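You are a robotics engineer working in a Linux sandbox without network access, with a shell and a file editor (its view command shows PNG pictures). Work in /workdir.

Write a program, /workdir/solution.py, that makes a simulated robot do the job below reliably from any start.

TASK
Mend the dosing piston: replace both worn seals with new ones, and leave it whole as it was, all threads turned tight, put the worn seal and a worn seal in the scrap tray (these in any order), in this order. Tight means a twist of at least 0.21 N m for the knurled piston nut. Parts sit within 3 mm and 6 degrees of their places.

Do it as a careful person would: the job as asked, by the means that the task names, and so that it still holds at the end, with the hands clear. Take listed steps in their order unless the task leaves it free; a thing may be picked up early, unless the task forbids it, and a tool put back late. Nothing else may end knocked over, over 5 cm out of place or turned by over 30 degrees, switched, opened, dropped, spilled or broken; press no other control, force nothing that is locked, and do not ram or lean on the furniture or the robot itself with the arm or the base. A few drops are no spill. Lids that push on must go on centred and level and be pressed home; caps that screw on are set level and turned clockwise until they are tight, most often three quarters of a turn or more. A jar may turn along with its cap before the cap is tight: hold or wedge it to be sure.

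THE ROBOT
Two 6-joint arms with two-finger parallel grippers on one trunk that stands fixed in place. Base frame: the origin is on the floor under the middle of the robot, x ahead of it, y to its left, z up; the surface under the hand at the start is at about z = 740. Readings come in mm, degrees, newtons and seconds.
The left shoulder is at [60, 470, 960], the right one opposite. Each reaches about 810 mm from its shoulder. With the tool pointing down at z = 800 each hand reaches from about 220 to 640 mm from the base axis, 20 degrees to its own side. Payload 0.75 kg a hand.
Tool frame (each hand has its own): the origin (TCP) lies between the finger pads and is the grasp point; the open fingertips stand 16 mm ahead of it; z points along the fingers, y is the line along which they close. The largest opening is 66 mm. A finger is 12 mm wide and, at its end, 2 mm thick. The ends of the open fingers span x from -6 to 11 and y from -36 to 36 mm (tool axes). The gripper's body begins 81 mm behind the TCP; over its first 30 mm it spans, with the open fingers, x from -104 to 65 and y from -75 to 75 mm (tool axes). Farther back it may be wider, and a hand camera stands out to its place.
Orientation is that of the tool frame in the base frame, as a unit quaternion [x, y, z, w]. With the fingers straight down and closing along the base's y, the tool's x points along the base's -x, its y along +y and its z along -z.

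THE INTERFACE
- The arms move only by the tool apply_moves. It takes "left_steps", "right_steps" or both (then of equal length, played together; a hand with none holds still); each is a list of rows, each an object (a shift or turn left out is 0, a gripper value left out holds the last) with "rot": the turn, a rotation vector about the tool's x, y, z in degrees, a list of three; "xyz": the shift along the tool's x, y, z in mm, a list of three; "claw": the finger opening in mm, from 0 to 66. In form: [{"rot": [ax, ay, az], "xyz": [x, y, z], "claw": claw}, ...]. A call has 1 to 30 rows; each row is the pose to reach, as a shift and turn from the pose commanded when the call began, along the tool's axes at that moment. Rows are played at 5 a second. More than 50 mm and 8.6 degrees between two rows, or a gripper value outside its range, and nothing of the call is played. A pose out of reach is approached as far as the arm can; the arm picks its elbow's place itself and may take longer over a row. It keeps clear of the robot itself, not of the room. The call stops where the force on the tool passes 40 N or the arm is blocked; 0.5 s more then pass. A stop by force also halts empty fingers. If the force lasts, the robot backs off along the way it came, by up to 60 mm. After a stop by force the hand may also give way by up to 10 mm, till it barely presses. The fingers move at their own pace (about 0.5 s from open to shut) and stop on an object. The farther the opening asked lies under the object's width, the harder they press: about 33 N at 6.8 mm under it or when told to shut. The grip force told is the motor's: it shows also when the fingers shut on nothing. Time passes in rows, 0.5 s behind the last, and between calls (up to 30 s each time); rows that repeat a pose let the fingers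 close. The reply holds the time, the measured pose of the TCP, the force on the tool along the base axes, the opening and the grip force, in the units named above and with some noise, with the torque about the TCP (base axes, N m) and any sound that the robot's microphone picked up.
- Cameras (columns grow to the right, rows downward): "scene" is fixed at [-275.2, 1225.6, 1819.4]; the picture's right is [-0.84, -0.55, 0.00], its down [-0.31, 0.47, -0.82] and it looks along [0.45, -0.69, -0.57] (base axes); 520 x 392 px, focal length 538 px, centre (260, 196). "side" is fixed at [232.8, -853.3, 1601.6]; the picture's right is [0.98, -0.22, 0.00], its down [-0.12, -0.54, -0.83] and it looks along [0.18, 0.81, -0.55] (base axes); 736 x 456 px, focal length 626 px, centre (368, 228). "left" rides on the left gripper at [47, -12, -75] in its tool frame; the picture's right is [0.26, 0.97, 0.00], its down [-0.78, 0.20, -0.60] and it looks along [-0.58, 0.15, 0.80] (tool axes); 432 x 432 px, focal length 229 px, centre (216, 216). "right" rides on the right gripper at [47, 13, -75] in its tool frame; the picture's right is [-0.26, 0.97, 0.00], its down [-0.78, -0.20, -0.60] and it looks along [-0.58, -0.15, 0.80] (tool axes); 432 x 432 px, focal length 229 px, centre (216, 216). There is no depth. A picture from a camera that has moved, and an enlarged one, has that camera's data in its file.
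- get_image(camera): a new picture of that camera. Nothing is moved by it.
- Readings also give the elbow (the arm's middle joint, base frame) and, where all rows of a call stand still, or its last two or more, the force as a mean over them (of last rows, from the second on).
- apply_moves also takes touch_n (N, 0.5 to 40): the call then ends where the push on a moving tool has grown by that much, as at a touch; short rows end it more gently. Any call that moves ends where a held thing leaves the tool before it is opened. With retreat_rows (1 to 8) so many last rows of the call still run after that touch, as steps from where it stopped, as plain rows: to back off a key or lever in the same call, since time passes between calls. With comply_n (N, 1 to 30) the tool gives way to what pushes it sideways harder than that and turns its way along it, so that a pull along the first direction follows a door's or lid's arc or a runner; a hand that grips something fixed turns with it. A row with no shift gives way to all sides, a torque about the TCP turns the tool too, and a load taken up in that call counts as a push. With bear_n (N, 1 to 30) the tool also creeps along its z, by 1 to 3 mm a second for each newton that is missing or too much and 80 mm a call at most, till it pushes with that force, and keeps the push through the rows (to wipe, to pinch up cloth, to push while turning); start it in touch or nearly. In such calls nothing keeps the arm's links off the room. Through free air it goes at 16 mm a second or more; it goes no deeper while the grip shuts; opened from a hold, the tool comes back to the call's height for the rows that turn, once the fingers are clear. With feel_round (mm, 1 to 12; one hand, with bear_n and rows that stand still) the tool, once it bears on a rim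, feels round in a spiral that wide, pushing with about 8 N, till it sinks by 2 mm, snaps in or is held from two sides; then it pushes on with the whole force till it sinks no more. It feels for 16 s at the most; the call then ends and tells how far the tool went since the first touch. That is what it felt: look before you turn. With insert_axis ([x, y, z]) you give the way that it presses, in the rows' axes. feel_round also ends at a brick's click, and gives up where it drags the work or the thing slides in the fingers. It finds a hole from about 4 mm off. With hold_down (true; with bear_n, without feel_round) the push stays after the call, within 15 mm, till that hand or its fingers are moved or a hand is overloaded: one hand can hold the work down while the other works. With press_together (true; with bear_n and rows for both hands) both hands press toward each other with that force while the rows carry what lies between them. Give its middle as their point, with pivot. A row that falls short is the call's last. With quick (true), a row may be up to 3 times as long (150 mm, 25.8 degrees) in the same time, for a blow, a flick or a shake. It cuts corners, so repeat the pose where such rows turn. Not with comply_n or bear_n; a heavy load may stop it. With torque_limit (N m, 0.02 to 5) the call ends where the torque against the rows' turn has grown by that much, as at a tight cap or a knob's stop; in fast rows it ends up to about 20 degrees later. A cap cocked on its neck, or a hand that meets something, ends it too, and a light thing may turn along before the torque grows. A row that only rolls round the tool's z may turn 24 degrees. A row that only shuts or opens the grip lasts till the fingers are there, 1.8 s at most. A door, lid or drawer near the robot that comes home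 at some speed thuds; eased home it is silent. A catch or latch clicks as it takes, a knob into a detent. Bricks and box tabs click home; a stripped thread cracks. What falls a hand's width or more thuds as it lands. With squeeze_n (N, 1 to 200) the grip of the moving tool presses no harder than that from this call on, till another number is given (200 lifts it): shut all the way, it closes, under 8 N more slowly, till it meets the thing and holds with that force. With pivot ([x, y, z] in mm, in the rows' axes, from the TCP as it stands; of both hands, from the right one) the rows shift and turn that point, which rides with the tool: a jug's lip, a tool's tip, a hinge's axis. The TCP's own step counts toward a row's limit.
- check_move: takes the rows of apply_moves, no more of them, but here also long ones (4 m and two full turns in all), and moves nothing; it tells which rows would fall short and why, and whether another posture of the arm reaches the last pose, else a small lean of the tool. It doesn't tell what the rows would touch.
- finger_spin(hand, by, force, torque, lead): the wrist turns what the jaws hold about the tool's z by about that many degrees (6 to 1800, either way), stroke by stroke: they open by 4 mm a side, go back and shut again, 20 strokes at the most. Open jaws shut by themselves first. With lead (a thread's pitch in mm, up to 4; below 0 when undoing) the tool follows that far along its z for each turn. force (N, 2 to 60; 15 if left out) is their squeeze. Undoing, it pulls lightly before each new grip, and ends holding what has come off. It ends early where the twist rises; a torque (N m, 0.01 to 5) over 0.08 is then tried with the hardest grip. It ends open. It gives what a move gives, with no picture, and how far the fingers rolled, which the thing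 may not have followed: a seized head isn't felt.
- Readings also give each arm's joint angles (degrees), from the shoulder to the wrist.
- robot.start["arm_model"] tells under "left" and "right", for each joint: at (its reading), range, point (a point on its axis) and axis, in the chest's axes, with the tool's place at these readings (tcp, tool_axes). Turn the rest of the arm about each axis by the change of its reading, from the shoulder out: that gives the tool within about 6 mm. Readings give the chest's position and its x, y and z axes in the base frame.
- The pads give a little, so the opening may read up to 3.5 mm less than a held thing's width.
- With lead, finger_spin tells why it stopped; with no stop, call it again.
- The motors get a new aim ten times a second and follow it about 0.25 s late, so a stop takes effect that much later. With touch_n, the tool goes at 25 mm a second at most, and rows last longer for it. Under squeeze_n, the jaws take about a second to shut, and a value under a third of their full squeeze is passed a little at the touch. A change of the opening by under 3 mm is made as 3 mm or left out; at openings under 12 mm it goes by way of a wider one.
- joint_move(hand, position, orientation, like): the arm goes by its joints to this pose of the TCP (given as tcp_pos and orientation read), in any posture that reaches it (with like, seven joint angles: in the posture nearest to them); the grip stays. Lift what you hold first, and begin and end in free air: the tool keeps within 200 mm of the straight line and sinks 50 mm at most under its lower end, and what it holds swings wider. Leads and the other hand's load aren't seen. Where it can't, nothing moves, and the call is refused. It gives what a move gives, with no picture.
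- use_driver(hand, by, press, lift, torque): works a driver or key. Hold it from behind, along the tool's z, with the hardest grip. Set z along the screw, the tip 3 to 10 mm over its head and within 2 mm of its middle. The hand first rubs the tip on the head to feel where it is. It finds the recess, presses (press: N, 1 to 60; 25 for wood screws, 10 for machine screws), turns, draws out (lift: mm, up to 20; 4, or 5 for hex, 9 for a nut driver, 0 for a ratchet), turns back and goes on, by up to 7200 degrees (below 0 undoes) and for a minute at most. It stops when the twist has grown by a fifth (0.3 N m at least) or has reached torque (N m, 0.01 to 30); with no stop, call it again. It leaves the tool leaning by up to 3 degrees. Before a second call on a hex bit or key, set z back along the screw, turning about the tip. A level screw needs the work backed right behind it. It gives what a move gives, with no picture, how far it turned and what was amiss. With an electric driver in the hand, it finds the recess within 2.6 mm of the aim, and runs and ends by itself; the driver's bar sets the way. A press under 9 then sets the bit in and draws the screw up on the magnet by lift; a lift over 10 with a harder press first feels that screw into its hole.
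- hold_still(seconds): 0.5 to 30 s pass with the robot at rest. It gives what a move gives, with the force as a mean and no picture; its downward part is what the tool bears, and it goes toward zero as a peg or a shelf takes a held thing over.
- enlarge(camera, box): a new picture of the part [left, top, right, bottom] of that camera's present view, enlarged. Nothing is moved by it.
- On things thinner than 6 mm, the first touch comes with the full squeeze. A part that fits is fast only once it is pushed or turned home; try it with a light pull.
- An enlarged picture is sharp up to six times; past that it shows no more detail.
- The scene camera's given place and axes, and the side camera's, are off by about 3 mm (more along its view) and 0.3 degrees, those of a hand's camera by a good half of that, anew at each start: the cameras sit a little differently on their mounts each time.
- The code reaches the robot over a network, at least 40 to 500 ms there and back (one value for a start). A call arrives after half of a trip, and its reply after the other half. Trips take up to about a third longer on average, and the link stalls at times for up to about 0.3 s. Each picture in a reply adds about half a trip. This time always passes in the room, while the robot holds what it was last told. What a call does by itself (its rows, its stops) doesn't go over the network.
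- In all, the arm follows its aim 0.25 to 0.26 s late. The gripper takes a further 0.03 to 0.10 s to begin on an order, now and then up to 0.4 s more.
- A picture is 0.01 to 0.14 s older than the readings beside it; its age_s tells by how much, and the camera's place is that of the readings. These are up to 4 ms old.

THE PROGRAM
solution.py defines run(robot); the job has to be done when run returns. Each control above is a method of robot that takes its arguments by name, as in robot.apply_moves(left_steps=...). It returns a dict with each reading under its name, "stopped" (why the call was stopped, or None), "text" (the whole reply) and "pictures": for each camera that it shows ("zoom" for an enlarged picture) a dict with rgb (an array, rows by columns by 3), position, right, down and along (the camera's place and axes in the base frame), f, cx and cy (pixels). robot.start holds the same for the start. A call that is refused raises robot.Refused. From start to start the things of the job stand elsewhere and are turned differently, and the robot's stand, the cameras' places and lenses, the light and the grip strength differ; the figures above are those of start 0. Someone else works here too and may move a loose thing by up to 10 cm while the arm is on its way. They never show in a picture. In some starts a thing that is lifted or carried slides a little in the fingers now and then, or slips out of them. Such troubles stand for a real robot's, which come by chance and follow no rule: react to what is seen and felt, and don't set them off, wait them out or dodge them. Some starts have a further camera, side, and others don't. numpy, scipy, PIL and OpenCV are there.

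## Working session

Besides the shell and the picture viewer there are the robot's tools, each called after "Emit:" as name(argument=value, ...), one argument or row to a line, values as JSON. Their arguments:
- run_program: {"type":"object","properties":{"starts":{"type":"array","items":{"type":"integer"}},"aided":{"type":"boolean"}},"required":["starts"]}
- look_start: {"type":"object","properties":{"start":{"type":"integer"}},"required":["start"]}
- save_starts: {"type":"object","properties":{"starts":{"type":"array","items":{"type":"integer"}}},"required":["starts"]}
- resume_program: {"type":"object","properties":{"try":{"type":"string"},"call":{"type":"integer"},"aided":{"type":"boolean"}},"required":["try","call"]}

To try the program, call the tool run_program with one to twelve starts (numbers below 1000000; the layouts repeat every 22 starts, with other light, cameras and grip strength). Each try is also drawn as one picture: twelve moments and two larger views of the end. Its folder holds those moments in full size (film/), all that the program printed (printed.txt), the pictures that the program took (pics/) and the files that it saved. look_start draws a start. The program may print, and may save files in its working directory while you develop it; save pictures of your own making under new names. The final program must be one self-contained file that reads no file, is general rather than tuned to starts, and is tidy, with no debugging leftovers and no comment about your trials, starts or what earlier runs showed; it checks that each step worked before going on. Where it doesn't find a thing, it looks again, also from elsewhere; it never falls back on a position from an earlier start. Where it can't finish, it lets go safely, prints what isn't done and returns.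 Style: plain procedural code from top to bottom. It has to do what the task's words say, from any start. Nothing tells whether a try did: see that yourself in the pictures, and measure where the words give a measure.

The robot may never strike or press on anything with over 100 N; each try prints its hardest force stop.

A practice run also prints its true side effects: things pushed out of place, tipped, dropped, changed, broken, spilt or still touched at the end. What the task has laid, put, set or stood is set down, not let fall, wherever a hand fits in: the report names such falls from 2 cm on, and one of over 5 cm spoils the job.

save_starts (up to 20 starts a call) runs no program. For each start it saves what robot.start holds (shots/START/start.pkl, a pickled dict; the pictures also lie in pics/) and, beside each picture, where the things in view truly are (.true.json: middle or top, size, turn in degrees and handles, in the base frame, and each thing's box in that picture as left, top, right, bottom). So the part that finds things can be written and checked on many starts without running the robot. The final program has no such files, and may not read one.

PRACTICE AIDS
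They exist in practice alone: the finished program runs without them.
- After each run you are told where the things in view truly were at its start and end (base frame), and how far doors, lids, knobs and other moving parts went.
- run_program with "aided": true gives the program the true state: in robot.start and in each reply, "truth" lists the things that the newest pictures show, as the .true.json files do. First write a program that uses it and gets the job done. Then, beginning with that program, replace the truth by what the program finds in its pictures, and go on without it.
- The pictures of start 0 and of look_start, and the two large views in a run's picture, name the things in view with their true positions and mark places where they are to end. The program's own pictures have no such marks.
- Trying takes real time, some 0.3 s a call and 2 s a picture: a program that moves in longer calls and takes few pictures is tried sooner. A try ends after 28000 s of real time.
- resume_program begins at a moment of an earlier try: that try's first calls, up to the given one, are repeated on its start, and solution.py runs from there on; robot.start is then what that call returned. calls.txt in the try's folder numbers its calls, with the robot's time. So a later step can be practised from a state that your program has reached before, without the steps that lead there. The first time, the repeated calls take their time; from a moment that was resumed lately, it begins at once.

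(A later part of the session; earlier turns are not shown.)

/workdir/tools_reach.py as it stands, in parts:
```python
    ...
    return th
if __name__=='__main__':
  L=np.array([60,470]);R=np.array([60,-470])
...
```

Emit:
run_program(
  starts=[4],
  aided=true,
)

```text
start 4: the program ran to its end; ended at 76 s after 97 calls; force stops 0; side effects: none; picture: runs/004_start4/film.png
truly, at the start (base frame, mm): new seal middle [324.0, 54.0, 745.0], turned 142.0 degrees; guide ring middle [442.0, 113.0, 834.0], turned -90.0 degrees; new seal middle [502.0, -10.0, 745.0], turned 66.0 degrees; follower plate middle [442.0, 113.0, 858.0], turned -90.0 degrees; knurled piston nut middle [442.0, 113.0, 872.0], turned -90.0 degrees; worn seal middle [442.0, 113.0, 820.0], turned -90.0 degrees; worn seal middle [442.0, 113.0, 847.0], turned -90.0 degrees; scrap top [426.0, 218.0, 744.0], turned -92.0 degrees; white spares box left front ear middle [330.0, -165.0, 741.0], turned to -0.0 degrees (shut 90.0, open 0.0); white spares box left side middle [422.0, -165.0, 741.0], turned to -0.0 degrees (shut 90.0, open 0.0); white spares box left back ear middle [514.0, -165.0, 741.0], turned to 0.0 degrees (shut 90.0, open 0.0); white spares box front wall middle [330.0, -272.0, 741.0], turned to -0.0 degrees (shut 90.0, open 0.0); white spares box wall top middle [301.0, -272.0, 741.0], turned to -0.0 degrees (shut 90.0, open 0.0); white spares box inner wall middle [273.0, -272.0, 741.0], turned to -0.0 degrees (shut 90.0, open 0.0); white spares box middle [422.0, -272.0, 741.0], turned -90.0 degrees; white spares box back wall middle [515.0, -272.0, 741.0], turned to -0.0 degrees (shut 90.0, open 0.0)
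truly, at the end (base frame, mm): new seal middle [324.0, 54.0, 745.0], turned 142.0 degrees; guide ring middle [442.0, 113.0, 834.0], turned -90.0 degrees; new seal middle [502.0, -10.0, 745.0], turned 66.0 degrees; follower plate middle [442.0, 113.0, 858.0], turned -90.0 degrees; knurled piston nut middle [442.0, 113.0, 872.0], turned -90.0 degrees; worn seal middle [442.0, 113.0, 820.0], turned -90.0 degrees; worn seal middle [442.0, 113.0, 847.0], turned -90.0 degrees; scrap top [426.0, 218.0, 744.0], turned -92.0 degrees; scrap tray middle [426.0, 218.0, 754.0], turned -92.0 degrees; piston leaflet middle [721.0, 95.0, 873.0], turned -90.0 degrees; white spares box wall top middle [301.0, -272.0, 741.0], turned to -0.0 degrees (shut 90.0, open 0.0); white spares box inner wall middle [273.0, -272.0, 741.0], turned to -0.0 degrees (shut 90.0, open 0.0); white spares box front wall middle [330.0, -272.0, 741.0], turned to -0.0 degrees (shut 90.0, open 0.0); white spares box right front ear middle [330.0, -379.0, 741.0], turned to -0.0 degrees (shut 90.0, open 0.0); coil plug middle [377.0, 393.0, 754.0], turned -90.0 degrees; white spares box left side middle [422.0, -165.0, 741.0], turned to -0.0 degrees (shut 90.0, open 0.0)
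truly, parts that move: white spares box left front ear turns from 90 (shut) to 0 (open) degrees: -0 at the start, -0 to -0 on the way, -0 at the end; white spares box left side turns from 90 (shut) to 0 (open) degrees: -0 at the start, -0 to -0 on the way, -0 at the end; white spares box left back ear turns from 90 (shut) to 0 (open) degrees: 0 at the start, 0 to 0 on the way, 0 at the end; white spares box front wall turns from 90 (shut) to 0 (open) degrees: -0 at the start, -0 to -0 on the way, -0 at the end; white spares box wall top turns from 90 (shut) to 0 (open) degrees: -0 at the start, -0 to -0 on the way, -0 at the end; white spares box inner wall turns from 90 (shut) to 0 (open) degrees: -0 at the start, -0 to -0 on the way, -0 at the end; white spares box back wall turns from 90 (shut) to 0 (open) degrees: -0 at the start, -0 to -0 on the way, -0 at the end; white spares box right front ear turns from 90 (shut) to 0 (open) degrees: -0 at the start, -0 to -0 on the way, -0 at the end
] T [0.05, 0.01, 0.04] w 66.0 0.0 q [43.2, 37.3, 0.0, 60.4, 0.0, 83.1, 0.2] 
ax2 -1 t 53.9 p [441.9 111.6 921.4] dp [-0.1 -1.4 -4.1] dR [0.47 0.56 0.14] F [2.0, -3.0, 0.7] T [0.07, 0.05, 0.03] w 66.0 0.1 q [43.2, 37.3, 0.0, 60.7, 0.0, 82.8, 0.2] 
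ax2 -1 t 54.7 p [441.7 111.6 920. ] dp [-0.3 -1.4 -4. ] dR [0.47 0.56 0.14] F [2.7, -1.4, 0.5] T [0.02, 0.03, -0.01] w 66.0 0.0 q [43.2, 37.3, 0.0, 60.9, 0.0, 82.5, 0.2] 
ax2 1 t 55.5 p [441.5 111.9 920. ] dp [-0.5 -1.1 -5.5] dR [0.57 0.51 0.14] F [0.4, 0.5, -0.1] T [-0.02, -0.04, -0.01] w 66.0 0.0 q [43.2, 37.3, 0.0, 60.9, 0.0, 82.6, 0.2] 
ax2 1 t 56.3 p [440.7 112.6 919.9] dp [-1.3 -0.4 -7.1] dR [0.8  0.79 0.14] F [-0.1, 0.1, 0.6] T [-0.02, -0.08, 0.04] w 66.0 0.1 q [43.2, 37.3, 0.0, 60.9, 0.0, 82.9, 0.2] 
ax2 1 t 57.1 p [440.2 113.  920. ] dp [-1.8  0.  -8.5] dR [0.89 1.   0.14] F [-1.6, 1.0, -1.0] T [-0.01, -0.01, 0.05] w 66.0 0.2 q [43.2, 37.3, 0.0, 60.9, 0.0, 83.1, 0.2] 
ax2 1 t 58.0 p [440.3 113.1 922. ] dp [-1.7  0.1 -8. ] dR [0.89 1.   0.14] F [-0.8, 1.5, -1.6] T [0.01, -0.01, 0.02] w 66.0 0.0 q [43.2, 37.3, 0.0, 60.6, 0.0, 83.5, 0.2] 
roll45 t 59.9 p [440.3 113.2 922.3] dp [-1.7  0.2 -7.7] dR [ 0.9   1.05 -0.68] F [-1.1, 0.8, -0.4] T [-0.02, -0.03, -0.02] w 66.0 0.1 q [43.2, 37.2, 0.0, 60.5, 0.1, 83.6, 44.4] 
roll90 t 62.0 p [442.  111.9 923.1] dp [ 0.  -1.1 -6.9] dR [ 0.49  0.59 -0.63] F [2.2, -2.3, 1.0] T [0.06, 0.01, -0.06] w 66.0 0.1 q [43.1, 37.2, 0.0, 60.4, 0.1, 83.1, 89.4] 
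roll-45 t 66.4 p [441.2 112.5 925.2] dp [-0.8 -0.5 -4.8] dR [0.71 0.9  0.33] F [-0.4, 0.7, -0.1] T [0.02, 0.01, 0.04] w 66.0 0.0 q [43.1, 37.2, 0.0, 60.1, 0.1, 83.8, -44.7] 
roll-90 t 68.5 p [441.9 111.8 924.7] dp [-0.1 -1.2 -5.3] dR [0.39 0.54 0.24] F [3.7, -2.9, 1.7] T [0.04, 0.03, 0.04] w 66.0 0.0 q [43.1, 37.2, 0.0, 60.2, 0.1, 83.3, -89.7] 
roll0 t 71.9 p [441.1 112.7 924.4] dp [-0.9 -0.3 -5.6] dR [ 0.55  0.77 -0.63] F [1.9, 0.7, -0.4] T [0.02, 0.0, 0.0] w 66.0 0.0 q [43.1, 37.2, 0.0, 60.3, 0.1, 83.6, -0.7] 
lean10 t 73.3 p [441.7 112.1 920.3] dp [-0.3 -0.9 -9.7] dR [ 1.11  1.17 -0.35] F [4.6, -3.8, -0.5] T [0.0, 0.03, -0.05] w 66.0 0.1 q [43.1, 30.3, 0.0, 73.4, 0.0, 67.9, -0.3] 
lean20 t 74.7 p [441.5 111.7 920.8] dp [-0.5 -1.3 -9.2] dR [ 1.02  1.04 -0.08] F [3.2, -2.4, 0.0] T [-0.02, 0.01, 0.01] w 66.0 0.1 q [43.2, 24.1, 0.0, 85.3, 0.0, 52.1, -0.1] 
lean30 t 76.2 p [441.3 111.8 921.2] dp [-0.7 -1.2 -8.8] dR [ 1.16  1.14 -0.26] F [2.9, -2.9, -0.5] T [0.0, 0.03, -0.01] w 66.0 0.1 q [43.2, 19.4, 0.0, 95.5, 0.0, 36.8, -0.2]
```

```bash
cd /workdir; cut -c1-210 runs/004_start4/printed.txt | sed -e 's/ T \[.*q / q /' | head -75; ls runs/004_start4 runs/004_start4/pics | head -80 | tr '\n' ' '
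```

```text
start t 0.0 p [ 272.4  226.5 1156.1] dp [0. 0. 0.] dR [0. 0. 0.] F [-0.3, 0.1, 0.0] q [48.9, -3.4, 0.0, 75.4, 0.0, 109.0, 48.7] 
park t 2.4 p [ 300.4 -298.8 1050.1] dp [0.4 1.2 0.1] dR [ 0.8   0.12 -0.01] F [2.5, 1.7, 0.5] q [35.3, -11.4, 0.0, 104.5, 0.2, 87.9, 34.9] 
above t 4.8 p [ 440.   111.2 1000.2] dp [-2.  -1.8  0.2] dR [ 0.42  0.45 -0.01] F [-4.7, 3.1, -1.6] q [43.3, 36.6, 0.0, 46.8, 0.0, 97.2, 0.3] 
still t 6.4 p [ 440.5  110.9 1000.2] dp [-1.5 -2.1  0.2] dR [ 0.27  0.38 -0.01] F [-4.0, 3.9, -1.2] q [43.3, 36.7, 0.0, 46.5, 0.0, 97.3, 0.2] 
left hand would fall short: row 1 (row 1: the arm is stretched; short by 170.0 mm and 0.0 degrees; no clear posture reaches the last pose from here)
low t 8.3 p [442.1 109.8 930. ] dp [ 0.1 -3.2  0. ] dR [0.23 0.28 0.1 ] F [1.5, -0.6, 0.5] q [43.3, 37.0, 0.0, 59.5, 0.0, 83.9, 0.2] 
ax0 1 t 9.6 p [441.7 110.3 929.4] dp [-1.8 -2.7 -0.6] dR [ 0.23  0.28 -0.01] F [-3.2, 2.3, -0.6] q [43.3, 37.0, 0.0, 59.6, 0.0, 83.8, 0.1] 
ax0 1 t 10.4 p [441.9 110.3 929.6] dp [-3.1 -2.7 -0.4] dR [ 0.38  0.34 -0.01] F [-4.5, 2.1, 0.5] q [43.3, 37.1, 0.0, 59.4, 0.0, 84.0, 0.1] 
ax0 1 t 11.2 p [443.5 110.4 929.7] dp [-3.  -2.6 -0.3] dR [ 0.38  0.34 -0.01] F [-3.9, 2.2, -1.4] q [43.1, 37.4, 0.0, 58.9, 0.0, 84.2, 0.0] 
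ax0 1 t 12.0 p [444.4 111.  929.7] dp [-3.6 -2.  -0.3] dR [ 0.38  0.34 -0.01] F [-3.7, 4.6, -0.5] q [43.0, 37.4, 0.0, 58.9, 0.0, 84.3, -0.2] 
ax0 1 t 12.8 p [446.5 110.8 930.2] dp [-3.  -2.2  0.2] dR [ 0.38  0.34 -0.01] F [-4.2, 4.2, -1.0] q [42.9, 37.8, 0.0, 58.1, 0.0, 84.6, -0.3] 
ax0 1 t 13.6 p [447.9 110.6 929.4] dp [-3.1 -2.4 -0.6] dR [ 0.38  0.34 -0.01] F [-3.4, 2.6, -0.9] q [42.8, 38.1, 0.0, 57.6, 0.0, 84.8, -0.4] 
ax0 -1 t 14.4 p [448.  110.6 929.6] dp [-1.5 -2.4 -0.4] dR [ 0.38  0.34 -0.01] F [-0.7, 0.2, 0.0] q [42.8, 38.1, 0.0, 57.5, 0.0, 84.9, -0.4] 
ax0 -1 t 15.3 p [448.2 110.5 929.1] dp [ 0.2 -2.5 -0.9] dR [ 0.23  0.28 -0.01] F [2.1, -1.7, 0.8] q [42.8, 38.2, 0.0, 57.6, 0.0, 84.7, -0.4] 
ax0 -1 t 16.2 p [447.8 111.1 926.8] dp [ 1.3 -1.9 -3.2] dR [ 0.42  0.45 -0.01] F [1.7, -1.8, 0.0] q [42.8, 38.2, 0.0, 58.1, 0.0, 84.4, -0.4] 
ax0 -1 t 17.0 p [446.3 112.2 923.5] dp [ 1.3 -0.8 -6.5] dR [ 0.66  0.73 -0.01] F [4.0, -3.5, 0.7] q [42.8, 38.2, 0.0, 58.7, 0.0, 84.2, -0.4] 
ax0 -1 t 17.8 p [445.5 112.7 922. ] dp [ 2.  -0.3 -8. ] dR [ 0.7   0.83 -0.01] F [3.1, -3.4, 0.3] q [42.8, 38.2, 0.0, 59.0, 0.0, 84.1, -0.3] 
ax0 -1 t 18.7 p [444.2 113.8 919.3] dp [  2.2   0.8 -10.7] dR [ 0.89  1.   -0.01] F [3.9, -4.1, -0.2] q [42.8, 38.0, 0.0, 59.8, 0.0, 83.7, -0.3] 
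ax0 -1 t 19.5 p [443.6 114.6 919.3] dp [  3.1   1.6 -10.7] dR [ 1.04  1.07 -0.01] F [4.6, -4.2, -0.1] q [42.8, 37.8, 0.0, 60.2, 0.0, 83.5, -0.2] 
ax0 -1 t 20.3 p [440.8 113.9 919. ] dp [  1.8   0.9 -11. ] dR [ 1.04  1.07 -0.01] F [4.7, -4.6, -0.2] q [43.1, 37.5, 0.0, 60.7, 0.0, 83.3, 0.0] 
ax0 -1 t 21.1 p [440.4 114.2 919.3] dp [  2.9   1.2 -10.7] dR [ 1.04  1.07 -0.01] F [5.6, -3.1, 0.1] q [43.1, 37.3, 0.0, 61.1, 0.0, 83.1, 0.1] 
ax0 -1 t 21.9 p [438.6 114.1 919.4] dp [  2.6   1.1 -10.6] dR [ 1.04  1.07 -0.01] F [4.9, -4.5, -0.1] q [43.2, 37.0, 0.0, 61.5, 0.0, 83.0, 0.2] 
ax0 1 t 22.8 p [438.8 114.  919.3] dp [  1.3   1.  -10.7] dR [1.   0.96 0.1 ] F [4.9, -3.8, -0.4] q [43.2, 37.0, 0.0, 61.5, 0.0, 82.9, 0.2] 
ax0 1 t 23.6 p [438.2 114.5 919.5] dp [ -0.8   1.5 -10.5] dR [1.08 1.18 0.1 ] F [0.3, -0.4, -1.8] q [43.2, 37.0, 0.0, 61.6, 0.0, 83.1, 0.2] 
ax0 1 t 24.4 p [439.1 113.7 921.2] dp [-1.4  0.7 -8.8] dR [0.89 1.   0.1 ] F [-1.3, 1.6, -1.1] q [43.2, 37.0, 0.0, 61.3, 0.0, 83.2, 0.2] 
ax0 1 t 25.2 p [439.9 112.7 924.3] dp [-2.1 -0.3 -5.7] dR [ 0.81  0.79 -0.01] F [-3.5, 1.8, 0.1] q [43.2, 37.0, 0.0, 60.7, 0.0, 83.5, 0.2] 
ax1 1 t 26.0 p [440.  112.7 924.5] dp [-2.  -1.8 -5.5] dR [ 0.81  0.79 -0.01] F [0.3, 0.0, 0.3] q [43.2, 37.0, 0.0, 60.7, 0.0, 83.5, 0.2] 
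ax1 1 t 26.8 p [440.3 112.5 924.5] dp [-1.7 -3.5 -5.5] dR [ 0.66  0.73 -0.01] F [1.4, -3.3, -0.1] q [43.2, 37.0, 0.0, 60.7, 0.0, 83.4, 0.0] 
ax1 1 t 27.6 p [441.  113.8 923.5] dp [-1.  -3.7 -6.5] dR [ 0.66  0.73 -0.11] F [4.2, -2.8, 0.1] q [43.1, 36.9, 0.0, 60.9, 0.0, 83.2, -0.1] 
ax1 1 t 28.5 p [440.7 115.9 920. ] dp [ -1.3  -3.1 -10. ] dR [ 0.85  0.9  -0.01] F [3.8, -3.5, -0.5] q [42.9, 36.9, 0.0, 61.5, 0.0, 82.9, -0.3] 
ax1 1 t 29.3 p [440.5 117.9 919.3] dp [ -1.5  -2.6 -10.7] dR [ 0.89  1.   -0.01] F [4.3, -4.1, 1.1] q [42.8, 36.7, 0.0, 62.1, 0.0, 82.7, -0.4] 
ax1 1 t 30.2 p [440.7 119.1 919.5] dp [ -1.3  -2.9 -10.5] dR [ 0.89  1.   -0.01] F [3.7, -4.4, 0.3] q [42.6, 36.5, 0.0, 62.3, 0.0, 82.6, -0.5] 
ax1 -1 t 31.0 p [440.2 119.6 919.1] dp [ -1.8  -0.9 -10.9] dR [ 1.04  1.07 -0.01] F [1.2, -0.7, -1.2] q [42.6, 36.5, 0.0, 62.5, 0.0, 82.5, -0.5] 
ax1 -1 t 31.9 p [440.2 119.9 919.7] dp [ -1.8   0.9 -10.3] dR [ 1.08  1.18 -0.01] F [-1.2, 0.3, -1.6] q [42.6, 36.5, 0.0, 62.5, 0.0, 82.7, -0.5] 
ax1 -1 t 32.7 p [441.1 119.1 921.7] dp [-0.9  1.6 -8.3] dR [ 0.89  1.   -0.01] F [-1.7, 0.9, -1.9] q [42.6, 36.4, 0.0, 62.1, 0.0, 82.8, -0.5] 
ax1 -1 t 33.5 p [441.9 118.1 924. ] dp [-0.1  2.1 -6. ] dR [ 0.81  0.79 -0.01] F [-1.5, 2.4, -0.9] q [42.6, 36.4, 0.0, 61.7, 0.0, 83.0, -0.5] 
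ax1 -1 t 34.4 p [442.5 117.3 926.6] dp [ 0.5  2.8 -3.4] dR [0.57 0.51 0.1 ] F [-3.8, 2.7, -0.9] q [42.7, 36.4, 0.0, 61.2, 0.0, 83.3, -0.4] 
ax1 -1 t 35.2 p [442.6 114.9 929.1] dp [ 0.6  1.9 -0.9] dR [0.38 0.34 0.1 ] F [-3.9, 3.6, -1.5] q [42.8, 36.4, 0.0, 60.7, 0.0, 83.4, -0.2] 
ax1 -1 t 36.0 p [442.6 114.5 929.3] dp [ 0.6  3.  -0.7] dR [0.38 0.34 0.1 ] F [-3.8, 3.3, -1.4] q [42.9, 36.6, 0.0, 60.4, 0.0, 83.6, -0.2] 
ax1 -1 t 36.8 p [443.2 112.  929.5] dp [ 1.2  2.  -0.5] dR [0.38 0.34 0.1 ] F [-3.5, 3.3, -0.9] q [43.0, 37.0, 0.0, 59.7, 0.0, 83.9, 0.0] 
ax1 -1 t 37.7 p [442.9 110.6 928.8] dp [ 0.9  2.1 -1.2] dR [0.38 0.34 0.1 ] F [-3.6, 3.7, -0.9] q [43.2, 37.2, 0.0, 59.4, 0.0, 83.9, 0.2] 
ax1 -1 t 38.5 p [443.2 110.  928.9] dp [ 1.2  3.  -1.1] dR [0.38 0.34 0.25] F [-3.6, 3.5, -0.7] q [43.2, 37.4, 0.0, 59.0, 0.0, 84.1, 0.2] 
ax1 1 t 39.3 p [443.2 109.8 928.9] dp [ 1.2  1.3 -1.1] dR [0.38 0.34 0.25] F [-0.1, 0.9, 0.8] q [43.2, 37.4, 0.0, 59.0, 0.0, 84.1, 0.2] 
ax1 1 t 40.1 p [443.4 109.6 928.4] dp [ 1.4 -0.4 -1.6] dR [0.23 0.28 0.25] F [1.9, -2.3, -0.2] q [43.2, 37.4, 0.0, 59.1, 0.0, 83.9, 0.2] 
ax1 1 t 40.9 p [442.9 110.  927.3] dp [ 0.9 -1.5 -2.7] dR [0.42 0.45 0.1 ] F [1.7, -2.2, 0.5] q [43.2, 37.4, 0.0, 59.3, 0.0, 83.9, 0.2] 
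ax1 1 t 41.7 p [442.2 110.9 925.1] dp [ 0.2 -2.1 -4.9] dR [0.57 0.51 0.1 ] F [2.6, -2.6, 0.2] q [43.2, 37.4, 0.0, 59.7, 0.0, 83.7, 0.2] 
ax2 1 t 42.5 p [442.1 111.  925. ] dp [ 0.1 -2.  -6.5] dR [0.57 0.51 0.1 ] F [2.0, -2.3, -1.2] q [43.2, 37.4, 0.0, 59.7, 0.0, 83.7, 0.2] 
ax2 1 t 43.3 p [441.7 111.4 925.4] dp [-0.3 -1.6 -7.6] dR [ 0.66  0.73 -0.01] F [1.2, -2.1, -0.5] q [43.2, 37.4, 0.0, 59.7, 0.0, 83.9, 0.2] 
ax2 1 t 44.1 p [440.9 112.1 925.5] dp [-1.1 -0.9 -9. ] dR [0.89 1.   0.1 ] F [-0.4, 0.1, -0.5] q [43.2, 37.4, 0.0, 59.7, 0.0, 84.2, 0.2] 
ax2 1 t 45.0 p [440.9 112.2 925.7] dp [ -1.1  -0.8 -10.3] dR [0.89 1.   0.1 ] F [0.8, -1.3, -0.7] q [43.2, 37.4, 0.0, 59.7, 0.0, 84.2, 0.2] 
ax2 1 t 45.8 p [440.  113.  926.5] dp [ -2.   0. -11.] dR [1.08 1.18 0.1 ] F [-0.9, 0.8, -1.4] q [43.2, 37.4, 0.0, 59.6, 0.0, 84.7, 0.2] 
ax2 1 t 46.6 p [440.2 112.7 928.1] dp [ -1.8  -0.3 -10.9] dR [1.08 1.18 0.1 ] F [-1.1, -0.2, -0.4] q [43.2, 37.3, 0.0, 59.3, 0.0, 85.0, 0.2] 
ax2 -1 t 47.4 p [440.3 112.7 928.3] dp [-1.7 -0.3 -9.2] dR [1.08 1.18 0.1 ] F [-1.0, 1.1, -1.6] q [43.2, 37.3, 0.0, 59.3, 0.0, 85.0, 0.2] 
ax2 -1 t 48.2 p [441.2 112.  928.4] dp [-0.8 -1.  -7.6] dR [0.85 0.9  0.14] F [2.0, -1.9, 0.1] q [43.2, 37.3, 0.0, 59.2, 0.0, 84.7, 0.2] 
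ax2 -1 t 49.0 p [441.7 111.4 928.2] dp [-0.3 -1.6 -6.3] dR [0.61 0.62 0.14] F [3.2, -2.6, 0.7] q [43.2, 37.3, 0.0, 59.3, 0.0, 84.3, 0.2] 
ax2 -1 t 49.8 p [441.9 111.3 927.3] dp [-0.1 -1.7 -5.7] dR [0.61 0.62 0.14] F [2.6, -2.2, 1.3] q [43.2, 37.3, 0.0, 59.5, 0.0, 84.1, 0.2] 
ax2 -1 t 50.7 p [442.  111.2 926.8] dp [ 0.  -1.8 -4.7] dR [0.61 0.62 0.14] F [2.8, -2.2, 0.9] q [43.2, 37.3, 0.0, 59.6, 0.0, 84.0, 0.2] 
ax2 -1 t 51.5 p [442.3 111.1 926.1] dp [ 0.3 -1.9 -3.9] dR [0.47 0.56 0.14] F [2.3, -2.4, 0.9] q [43.2, 37.3, 0.0, 59.7, 0.0, 83.7, 0.2] 
ax2 -1 t 52.3 p [442.1 111.2 924.6] dp [ 0.1 -1.8 -3.9] dR [0.47 0.56 0.14] F [2.6, -2.4, 0.3] q [43.2, 37.3, 0.0, 60.0, 0.0, 83.5, 0.2] 
ax2 -1 t 53.1 p [442.  111.3 922.9] dp [ 0.  -1.7 -4.1] dR [0.47 0.56 0.14] F [1.2, -2.5, 0.5] q [43.2, 37.3, 0.0, 60.4, 0.0, 83.1, 0.2] 
ax2 -1 t 53.9 p [441.9 111.6 921.4] dp [-0.1 -1.4 -4.1] dR [0.47 0.56 0.14] F [2.0, -3.0, 0.7] q [43.2, 37.3, 0.0, 60.7, 0.0, 82.8, 0.2] 
ax2 -1 t 54.7 p [441.7 111.6 920. ] dp [-0.3 -1.4 -4. ] dR [0.47 0.56 0.14] F [2.7, -1.4, 0.5] q [43.2, 37.3, 0.0, 60.9, 0.0, 82.5, 0.2] 
ax2 1 t 55.5 p [441.5 111.9 920. ] dp [-0.5 -1.1 -5.5] dR [0.57 0.51 0.14] F [0.4, 0.5, -0.1] q [43.2, 37.3, 0.0, 60.9, 0.0, 82.6, 0.2] 
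ax2 1 t 56.3 p [440.7 112.6 919.9] dp [-1.3 -0.4 -7.1] dR [0.8  0.79 0.14] F [-0.1, 0.1, 0.6] q [43.2, 37.3, 0.0, 60.9, 0.0, 82.9, 0.2] 
ax2 1 t 57.1 p [440.2 113.  920. ] dp [-1.8  0.  -8.5] dR [0.89 1.   0.14] F [-1.6, 1.0, -1.0] q [43.2, 37.3, 0.0, 60.9, 0.0, 83.1, 0.2] 
ax2 1 t 58.0 p [440.3 113.1 922. ] dp [-1.7  0.1 -8. ] dR [0.89 1.   0.14] F [-0.8, 1.5, -1.6] q [43.2, 37.3, 0.0, 60.6, 0.0, 83.5, 0.2] 
roll45 t 59.9 p [440.3 113.2 922.3] dp [-1.7  0.2 -7.7] dR [ 0.9   1.05 -0.68] F [-1.1, 0.8, -0.4] q [43.2, 37.2, 0.0, 60.5, 0.1, 83.6, 44.4] 
roll90 t 62.0 p [442.  111.9 923.1] dp [ 0.  -1.1 -6.9] dR [ 0.49  0.59 -0.63] F [2.2, -2.3, 1.0] q [43.1, 37.2, 0.0, 60.4, 0.1, 83.1, 89.4] 
roll-45 t 66.4 p [441.2 112.5 925.2] dp [-0.8 -0.5 -4.8] dR [0.71 0.9  0.33] F [-0.4, 0.7, -0.1] q [43.1, 37.2, 0.0, 60.1, 0.1, 83.8, -44.7] 
roll-90 t 68.5 p [441.9 111.8 924.7] dp [-0.1 -1.2 -5.3] dR [0.39 0.54 0.24] F [3.7, -2.9, 1.7] q [43.1, 37.2, 0.0, 60.2, 0.1, 83.3, -89.7] 
roll0 t 71.9 p [441.1 112.7 924.4] dp [-0.9 -0.3 -5.6] dR [ 0.55  0.77 -0.63] F [1.9, 0.7, -0.4] q [43.1, 37.2, 0.0, 60.3, 0.1, 83.6, -0.7] 
lean10 t 73.3 p [441.7 112.1 920.3] dp [-0.3 -0.9 -9.7] dR [ 1.11  1.17 -0.35] F [4.6, -3.8, -0.5] q [43.1, 30.3, 0.0, 73.4, 0.0, 67.9, -0.3] 
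lean20 t 74.7 p [441.5 111.7 920.8] dp [-0.5 -1.3 -9.2] dR [ 1.02  1.04 -0.08] F [3.2, -2.4, 0.0] q [43.2, 24.1, 0.0, 85.3, 0.0, 52.1, -0.1] 
lean30 t 76.2 p [441.3 111.8 921.2] dp [-0.7 -1.2 -8.8] dR [ 1.16  1.14 -0.26] F [2.9, -2.9, -0.5] q [43.2, 19.4, 0.0, 95.5, 0.0, 36.8, -0.2] 
runs/004_start4: calls.txt film film.png log.pkl pics printed.txt solution.py  runs/004_start4/pics: 000_left.json 000_left.png 000_right.json 000_right.png 000_scene.json 000_scene.png 000_side.json 000_side.png 006_left.json 006_left.png 007_scene.json 007_scene.png 008_zoom.json 008_zoom.png 009_zoom.json 009_zoom.png 011_left.json 011_left.png 012_zoom.json 012_zoom.png 013_zoom.json 013_zoom.png 083_zoom.json 083_zoom.png 085_zoom.json 085_zoom.png 086_zoom.json 086_zoom.png 089_zoom.json 089_zoom.png 090_zoom.json 090_zoom.png 092_zoom.json 092_zoom.png 093_zoom.json 093_zoom.png 096_zoom.json 096_zoom.png 097_zoom.json 097_zoom.png 099_zoom.json 099_zoom.png 100_zoom.json 100_zoom.png 102_zoom.json 102_zoom.png 103_zoom.json 103_zoom.png 106_zoom.json 106_zoom.png 107_zoom.json 107_zoom.png 109_zoom.json 109_zoom.png 110_zoom.json 110_zoom.png 
```

```bash
cd /workdir; cat > grid.py <<'E'
import cv2,numpy as np,sys
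def grid(ims,cols,name,size=None,labels=None):
    ims=[cv2.imread(i) if isinstance(i,str) else i for i in ims]
    if size: ims=[cv2.resize(i,(int(i.shape[1]*size/i.shape[0]),size),interpolation=cv2.INTER_AREA) for i in ims]
    H=max(i.shape[0] for i in ims);W=max(i.shape[1] for i in ims)
    rows=(len(ims)+cols-1)//cols
    o=np.zeros((rows*H,cols*W,3),np.uint8)
    for k,i in enumerate(ims):
        y,x=k//cols*H,k%cols*W
        o[y:y+i.shape[0],x:x+i.shape[1]]=i
        if labels: cv2.putText(o,str(labels[k]),(x+4,y+16),0,0.5,(0,255,255),1,cv2.LINE_AA)
    cv2.imwrite(name,o,[1,90])
if __name__=='__main__':
    d=sys.argv[1];cols=int(sys.argv[2]);size=int(sys.argv[3])
    import glob
    f=[glob.glob(f'{d}/pics/{int(a):03d}_*.png')[0] for a in sys.argv[4:]]
    grid(f,cols,'/workdir/v/a.jpg',size or None,[x.split('/')[-1] for x in f])
E
python3 grid.py runs/004_start4 3 392 6 8 9 11 12 13 89 90 97 106 109 110
```

```text
(no output)
```

View /workdir/v/a.jpg

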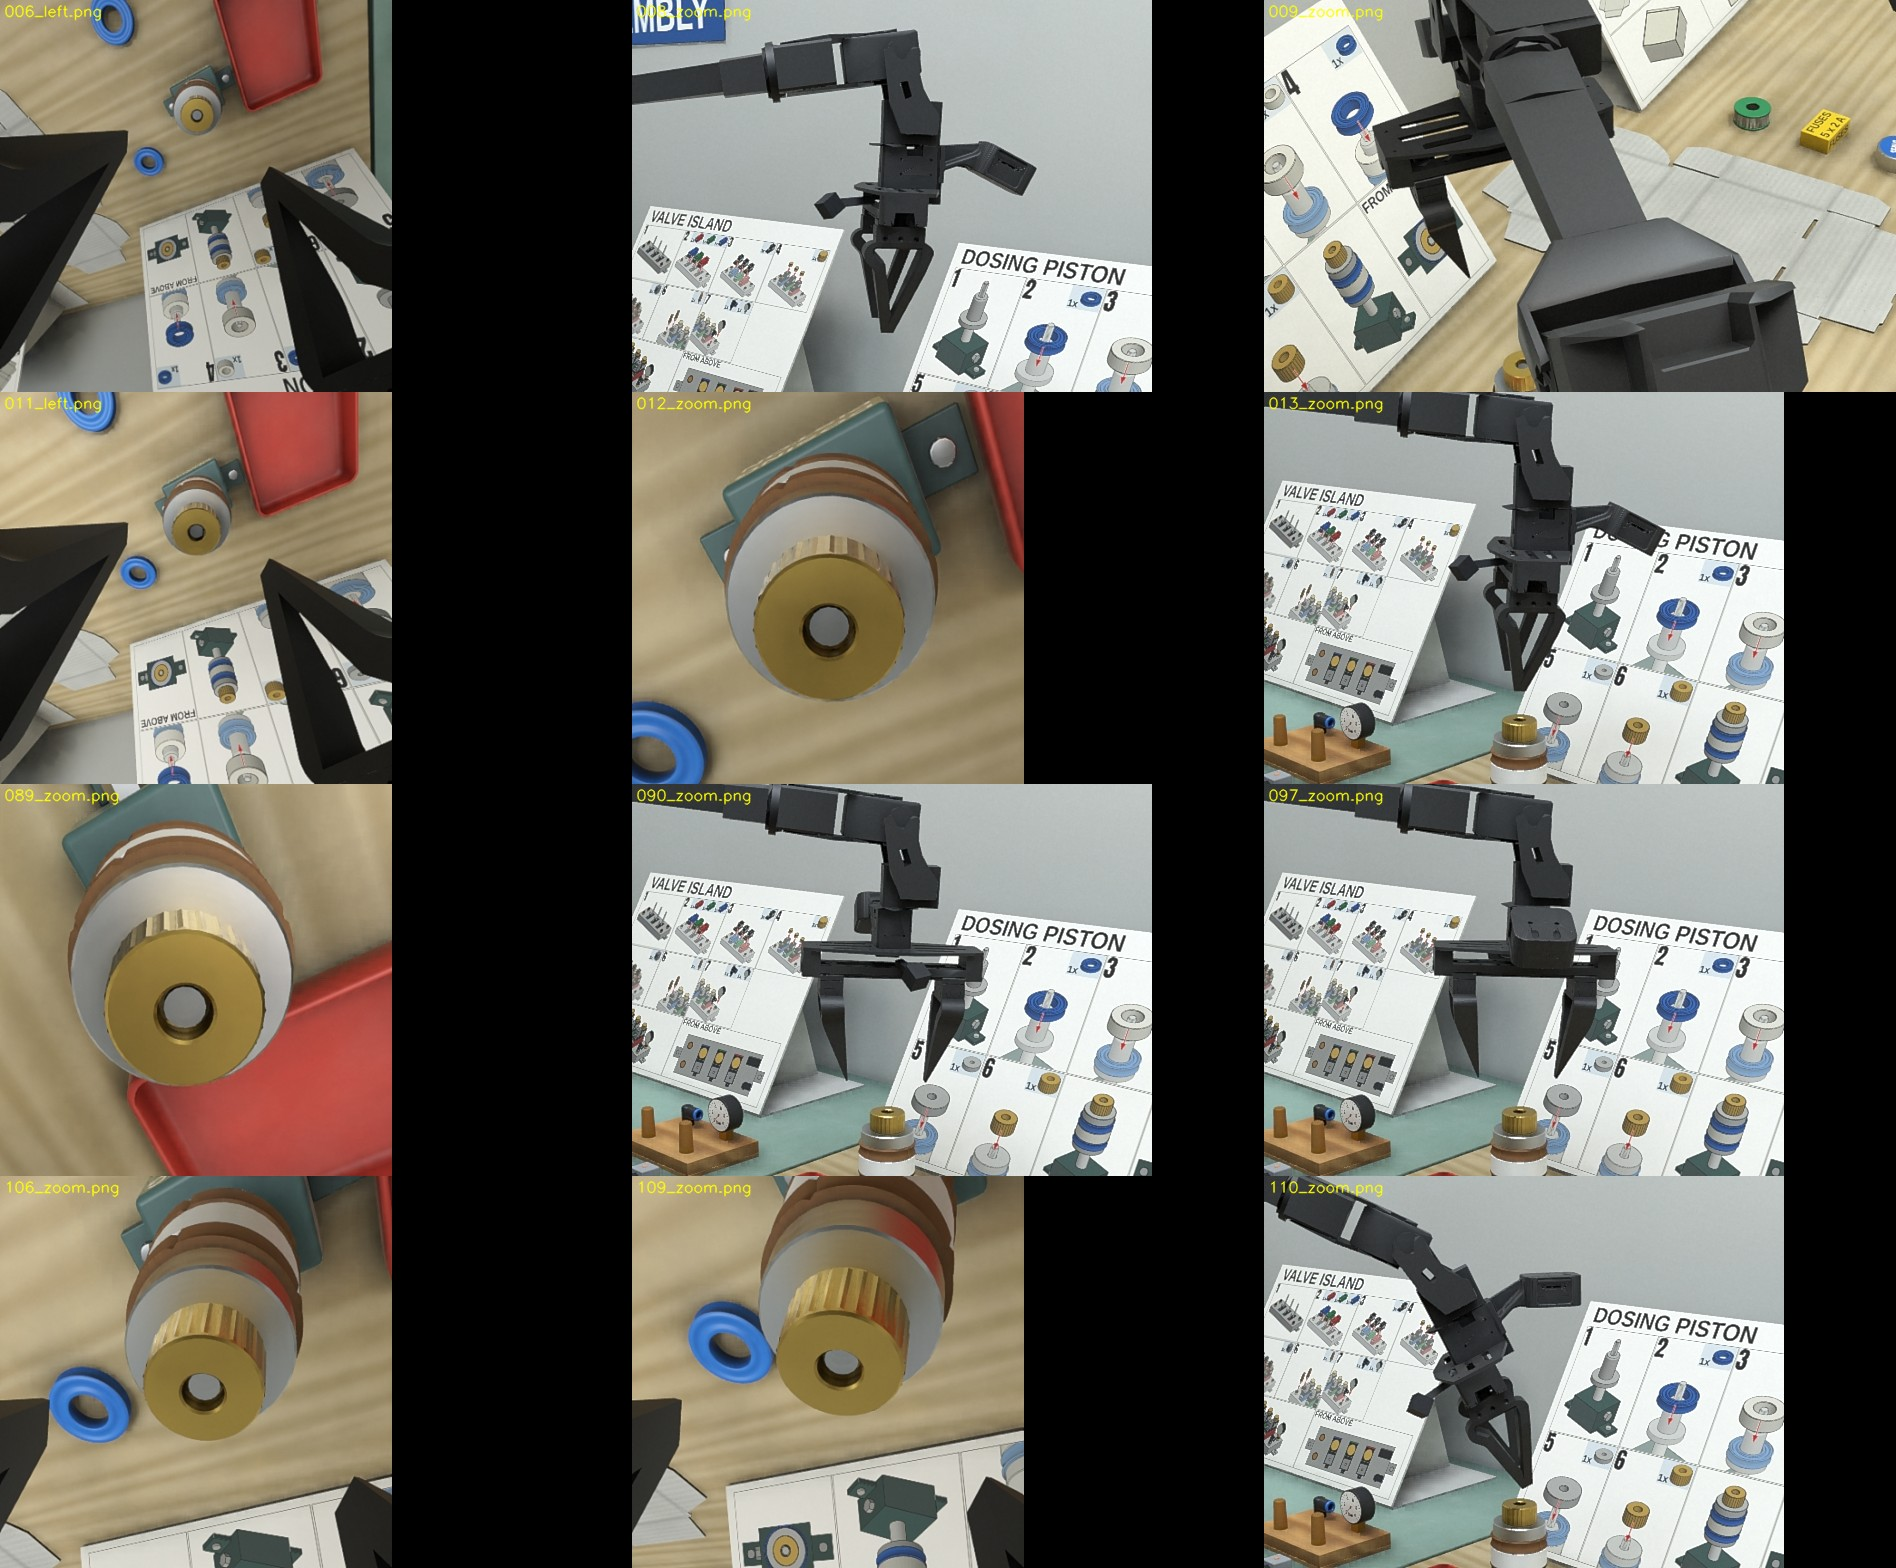

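```bash
cd /workdir; cat > kin.py <<'E'
import numpy as np
from scipy.spatial.transform import Rotation as Rot
J=[0,1,3,4,5,6]
def Rv(v): return Rot.from_rotvec(np.radians(v)).as_matrix()
def rv(R): return np.degrees(Rot.from_matrix(R).as_rotvec())
class Arm:
    def __init__(s,start,h):
        m=start['arm_model'][h]
        s.at=np.array(m['at'])[J]; s.pt=np.array(m['point'])[J]+[0,0,960]; s.ax=np.array(m['axis'])[J]; s.ax/=np.linalg.norm(s.ax,axis=1)[:,None]
        s.p=np.array(m['tcp'])+[0,0,960]; s.R=Rot.from_matrix(np.array(m['tool_axes']).T).as_matrix()
    def fk(s,q,jac=False):
        A=np.eye(3);t=np.zeros(3);ax=[];pt=[]
        for j in range(6):
            ax.append(A@s.ax[j]);pt.append(A@s.pt[j]+t)
            B=Rv(s.ax[j]*(q[j]-s.at[j]))
            t=t+A@(s.pt[j]-B@s.pt[j]);A=A@B
        p=A@s.p+t;R=A@s.R
        if jac:
            ax=np.array(ax);pt=np.array(pt)
            return p,R,np.vstack([np.radians(np.cross(ax,p-pt)).T,ax.T])
        return p,R
    def ik(s,p,R,q):
        q=np.array(q,float)
        for i in range(50):
            p0,R0,Jm=s.fk(q,True)
            e=np.r_[p-p0,rv(R@R0.T)]
            d=np.linalg.solve(Jm,e); m=np.abs(d).max()
            q+=d*min(1,10/m)
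            if m<1e-4: break
        return q
E
cat > an1.py <<'E'
import pickle,numpy as np
from kin import *
np.set_printoptions(precision=2,suppress=True,linewidth=200)
s=pickle.load(open('shots/4/start.pkl','rb'))
A=Arm(s,'left')
L=pickle.load(open('runs/004_start4/log.pkl','rb'))
for n,k,r,pics,cmd,_ in L:
    if 'clock' not in r: continue
    q=np.array(r['left_joint angles'])[J]
    p,R=A.fk(q)
    qc=A.ik(*cmd['left'],q)
    print(p-r['left_tcp_pos'],qc,q-qc)
E
python3 an1.py
```

```text
[ 0.2  -0.14 -0.22] [ 48.9   -3.53  75.52   0.01 108.93  48.75] [-0.    0.13 -0.12 -0.01  0.17 -0.05]
[ 0.32  0.3  -0.1 ] [43.06 36.05 47.78 -0.   96.21 -0.05] [ 0.24  0.55 -0.98  0.    0.99  0.35]
[0.24 0.2  0.54] [43.06 36.05 47.78 -0.   96.21 -0.05] [ 0.24  0.65 -1.28  0.    1.09  0.25]
[-0.2   0.2   0.06] [43.06 36.21 60.9  -0.   82.94 -0.05] [ 0.24  0.79 -1.4   0.    0.96  0.25]
[ 0.16 -0.26  0.14] [42.94 36.48 60.43 -0.   83.14 -0.17] [ 0.36  0.52 -0.83  0.    0.66  0.27]
[ 0.01 -0.3   0.06] [42.83 36.75 59.95 -0.   83.35 -0.28] [ 0.47  0.35 -0.55  0.    0.65  0.38]
[ 0.52  0.13 -0.2 ] [42.72 37.02 59.47 -0.   83.55 -0.39] [ 0.38  0.38 -0.57  0.    0.65  0.39]
[-0.01  0.44 -0.19] [42.61 37.3  58.98 -0.01 83.77 -0.5 ] [ 0.39  0.1  -0.08  0.01  0.53  0.3 ]
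[-0.03 -0.04 -0.22] [42.5  37.58 58.49 -0.01 83.98 -0.61] [ 0.4   0.22 -0.39  0.01  0.62  0.31]
[0.04 0.05 0.41] [42.39 37.86 57.99 -0.01 84.2  -0.72] [ 0.41  0.24 -0.39  0.01  0.6   0.32]
[-0.02  0.02  0.73] [42.5  37.58 58.49 -0.01 83.98 -0.61] [ 0.3   0.52 -0.99  0.01  0.92  0.21]
[-0.05 -0.05 -0.22] [42.61 37.3  58.98 -0.01 83.77 -0.5 ] [ 0.19  0.9  -1.38  0.01  0.93  0.1 ]
[-0.36  0.01 -0.51] [42.72 37.02 59.47 -0.   83.55 -0.39] [ 0.08  1.18 -1.37  0.    0.85 -0.01]
[-0.15  0.11 -0.31] [42.83 36.75 59.95 -0.   83.35 -0.28] [-0.03  1.45 -1.25  0.    0.85 -0.12]
[-0.    0.21 -0.36] [42.94 36.48 60.43 -0.   83.14 -0.17] [-0.14  1.72 -1.43  0.    0.96 -0.13]
[-0.02  0.34  0.05] [43.06 36.21 60.9  -0.   82.94 -0.05] [-0.26  1.79 -1.1   0.    0.76 -0.25]
[-0.04  0.11 -0.18] [43.17 35.94 61.37 -0.   82.73  0.06] [-0.37  1.86 -1.17  0.    0.77 -0.26]
[ 0.02 -0.37  0.29] [43.28 35.68 61.83 -0.   82.54  0.17] [-0.18  1.82 -1.13  0.    0.76 -0.17]
[-0.21 -0.09 -0.24] [43.39 35.42 62.29 -0.   82.34  0.29] [-0.29  1.88 -1.19  0.    0.76 -0.19]
[0.14 0.13 0.34] [43.51 35.16 62.74 -0.   82.15  0.4 ] [-0.31  1.84 -1.24  0.    0.85 -0.2 ]
[ 0.19 -0.01  0.43] [43.39 35.42 62.29 -0.   82.34  0.29] [-0.19  1.58 -0.79  0.    0.56 -0.09]
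[-0.03  0.26 -0.26] [43.28 35.68 61.83 -0.   82.54  0.17] [-0.08  1.32 -0.23  0.    0.56  0.03]
[-0.25  0.43 -0.43] [43.17 35.94 61.37 -0.   82.73  0.06] [ 0.03  1.06 -0.07  0.    0.47  0.14]
[ 0.03  0.41 -0.44] [43.06 36.21 60.9  -0.   82.94 -0.05] [ 0.14  0.79 -0.2   0.    0.56  0.25]
[-0.07  0.41 -0.64] [42.93 35.96 61.34 -0.   82.75 -0.17] [ 0.27  1.04 -0.64  0.    0.75  0.37]
[-0.12  0.37 -0.65] [42.81 35.72 61.77 -0.   82.56 -0.29] [ 0.39  1.28 -1.07  0.    0.84  0.29]
[-0.25 -0.21  0.23] [42.69 35.47 62.2  -0.01 82.38 -0.42] [ 0.41  1.43 -1.3   0.01  0.82  0.32]
[0.2  0.03 0.64] [42.57 35.23 62.62 -0.01 82.2  -0.54] [ 0.33  1.67 -1.12  0.01  0.7   0.24]
[-0.25 -0.13  0.08] [42.45 34.99 63.04 -0.01 82.02 -0.66] [ 0.35  1.71 -0.94  0.01  0.68  0.26]
[0.51 0.25 0.66] [42.33 34.75 63.45 -0.01 81.84 -0.78] [ 0.27  1.75 -1.15  0.01  0.76  0.28]
[0.63 0.09 0.03] [42.45 34.99 63.04 -0.01 82.02 -0.66] [ 0.15  1.51 -0.54  0.01  0.48  0.16]
[ 0.12  0.27 -0.55] [42.57 35.23 62.62 -0.01 82.2  -0.54] [ 0.03  1.27 -0.12  0.01  0.5   0.04]
[0.27 0.1  0.4 ] [42.69 35.47 62.2  -0.01 82.38 -0.42] [-0.09  0.93 -0.1   0.01  0.42 -0.08]
[0.21 0.42 0.16] [42.81 35.72 61.77 -0.   82.56 -0.29] [-0.21  0.68 -0.07  0.    0.44 -0.21]
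[-0.23 -0.16  0.14] [42.93 35.96 61.34 -0.   82.75 -0.17] [-0.23  0.44 -0.14  0.    0.55 -0.23]
[0.32 0.4  0.22] [43.06 36.21 60.9  -0.   82.94 -0.05] [-0.26  0.19 -0.2   0.    0.46 -0.15]
[ 0.02 -0.17 -0.25] [43.18 36.46 60.46 -0.   83.13  0.07] [-0.28  0.14 -0.06  0.    0.47 -0.27]
[-0.02  0.56 -0.48] [43.29 36.71 60.01 -0.   83.32  0.19] [-0.29  0.29 -0.31  0.    0.58 -0.19]
[-0.15 -0.14 -0.06] [43.41 36.97 59.56 -0.   83.51  0.3 ] [-0.21  0.23 -0.16  0.    0.39 -0.1 ]
[ 0.15 -0.1   0.08] [43.53 37.23 59.11 -0.   83.71  0.42] [-0.33  0.17 -0.11  0.    0.39 -0.22]
[0.15 0.1  0.08] [43.41 36.97 59.56 -0.   83.51  0.3 ] [-0.21  0.43 -0.56  0.    0.59 -0.1 ]
[0.16 0.1  0.06] [43.29 36.71 60.01 -0.   83.32  0.19] [-0.09  0.69 -0.91  0.    0.58  0.01]
[0.07 0.26 0.13] [43.18 36.46 60.46 -0.   83.13  0.07] [ 0.02  0.94 -1.16  0.    0.77  0.13]
[0.07 0.01 0.26] [43.06 36.21 60.9  -0.   82.94 -0.05] [ 0.14  1.19 -1.2   0.    0.76  0.25]
[ 0.17 -0.09  0.36] [43.06 36.17 60.69 -0.   83.19 -0.05] [ 0.14  1.23 -0.99  0.    0.51  0.25]
[ 0.07 -0.01 -0.03] [43.06 36.12 60.48 -0.   83.45 -0.05] [ 0.14  1.28 -0.78  0.    0.45  0.25]
[ 0.1   0.   -0.11] [43.06 36.08 60.26 -0.   83.7  -0.05] [ 0.14  1.32 -0.56  0.    0.5   0.25]
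[ 0.1  -0.1  -0.31] [43.06 36.04 60.05 -0.   83.96 -0.05] [ 0.14  1.36 -0.35  0.    0.24  0.25]
[ 0.03  0.01 -0.56] [43.06 36.   59.83 -0.   84.22 -0.05] [ 0.14  1.4  -0.23  0.    0.48  0.25]
[0.01 0.15 0.31] [43.06 35.96 59.6  -0.   84.48 -0.05] [ 0.14  1.34 -0.3   0.    0.52  0.25]
[-0.09  0.15  0.11] [43.06 36.   59.83 -0.   84.22 -0.05] [ 0.14  1.3  -0.53  0.    0.78  0.25]
[ 0.07 -0.15  0.5 ] [43.06 36.04 60.05 -0.   83.96 -0.05] [ 0.14  1.26 -0.85  0.    0.74  0.25]
[ 0.29 -0.22  0.16] [43.06 36.08 60.26 -0.   83.7  -0.05] [ 0.14  1.22 -0.96  0.    0.6   0.25]
[ 0.   -0.04  0.02] [43.06 36.12 60.48 -0.   83.45 -0.05] [ 0.14  1.18 -0.98  0.    0.65  0.25]
[-0.14  0.1  -0.  ] [43.06 36.17 60.69 -0.   83.19 -0.05] [ 0.14  1.13 -1.09  0.    0.81  0.25]
[ 0.02 -0.23  0.17] [43.06 36.21 60.9  -0.   82.94 -0.05] [ 0.14  1.09 -1.2   0.    0.76  0.25]
[-0.18  0.04  0.12] [43.06 36.26 61.11 -0.   82.68 -0.05] [ 0.14  1.04 -1.11  0.    0.82  0.25]
[-0.28  0.13 -0.26] [43.06 36.3  61.31 -0.   82.43 -0.05] [ 0.14  1.   -0.91  0.    0.67  0.25]
[-0.33 -0.03 -0.32] [43.06 36.35 61.52 -0.   82.18 -0.05] [ 0.14  0.95 -0.82  0.    0.62  0.25]
[ 0.01 -0.16  0.04] [43.06 36.4  61.72 -0.   81.93 -0.05] [ 0.14  0.9  -0.82  0.    0.57  0.25]
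[-0.04 -0.22  0.05] [43.06 36.35 61.52 -0.   82.18 -0.05] [ 0.14  0.95 -0.62  0.    0.42  0.25]
[-0.   -0.21  0.16] [43.06 36.3  61.31 -0.   82.43 -0.05] [ 0.14  1.   -0.41  0.    0.47  0.25]
[-0.01 -0.13  0.08] [43.06 36.26 61.11 -0.   82.68 -0.05] [ 0.14  1.04 -0.21  0.    0.42  0.25]
[-0.21 -0.14 -0.36] [43.06 36.21 60.9  -0.   82.94 -0.05] [ 0.14  1.09 -0.3   0.    0.56  0.25]
[-0.26 -0.53  0.77] [43.05 36.19 60.93  0.03 82.91 44.94] [ 0.15  1.01 -0.43  0.07  0.69 -0.54]
[0.26 0.07 0.45] [43.06 36.18 60.95  0.04 82.87 89.95] [ 0.04  1.02 -0.55  0.06  0.23 -0.55]
[-0.02  0.13 -0.07] [ 43.06  36.22  60.88  -0.04  82.93 -45.04] [ 0.04  0.98 -0.78  0.14  0.87  0.34]
[ 0.18  0.01 -0.11] [ 43.07  36.22  60.88  -0.05  82.9  -90.03] [ 0.03  0.98 -0.68  0.15  0.4   0.33]
[ 0.09  0.   -0.31] [43.06 36.21 60.9  -0.   82.94 -0.05] [ 0.04  0.99 -0.6   0.1   0.66 -0.65]
[0.45 0.17 0.03] [43.05 28.65 74.45 -0.   66.95 -0.05] [ 0.05  1.65 -1.05  0.    0.95 -0.25]
[-0.13  0.06 -0.33] [43.05 22.65 86.05 -0.   51.35 -0.06] [ 0.15  1.45 -0.75  0.    0.75 -0.04]
[-0.36  0.36 -0.18] [43.05 18.09 96.25  0.   35.71 -0.06] [ 0.15  1.31 -0.75 -0.    1.09 -0.14]
```

```bash
cd /workdir; python3 -c "
import cv2,numpy as np
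a=cv2.imread('runs/003_start4/pics/001_zoom.png')[40:280,170:330]
a=cv2.resize(a,None,fx=4,fy=4,interpolation=cv2.INTER_CUBIC)
b=cv2.resize(cv2.imread('runs/004_start4/pics/012_zoom.png'),(960,960),interpolation=cv2.INTER_CUBIC)
cv2.imwrite('v/a.jpg',np.hstack([a,b]),[1,92])
"; cat runs/004_start4/pics/012_zoom.json
```

```text
{"position": [399.6, 133.5, 1005.7], "right": [0.4724, 0.8813, 0.0006], "down": [0.7107, -0.3813, 0.5913], "along": [0.5213, -0.2789, -0.8065], "f": 707.1, "cx": 216.0, "cy": 450.5, "age_s": 0.049}
```

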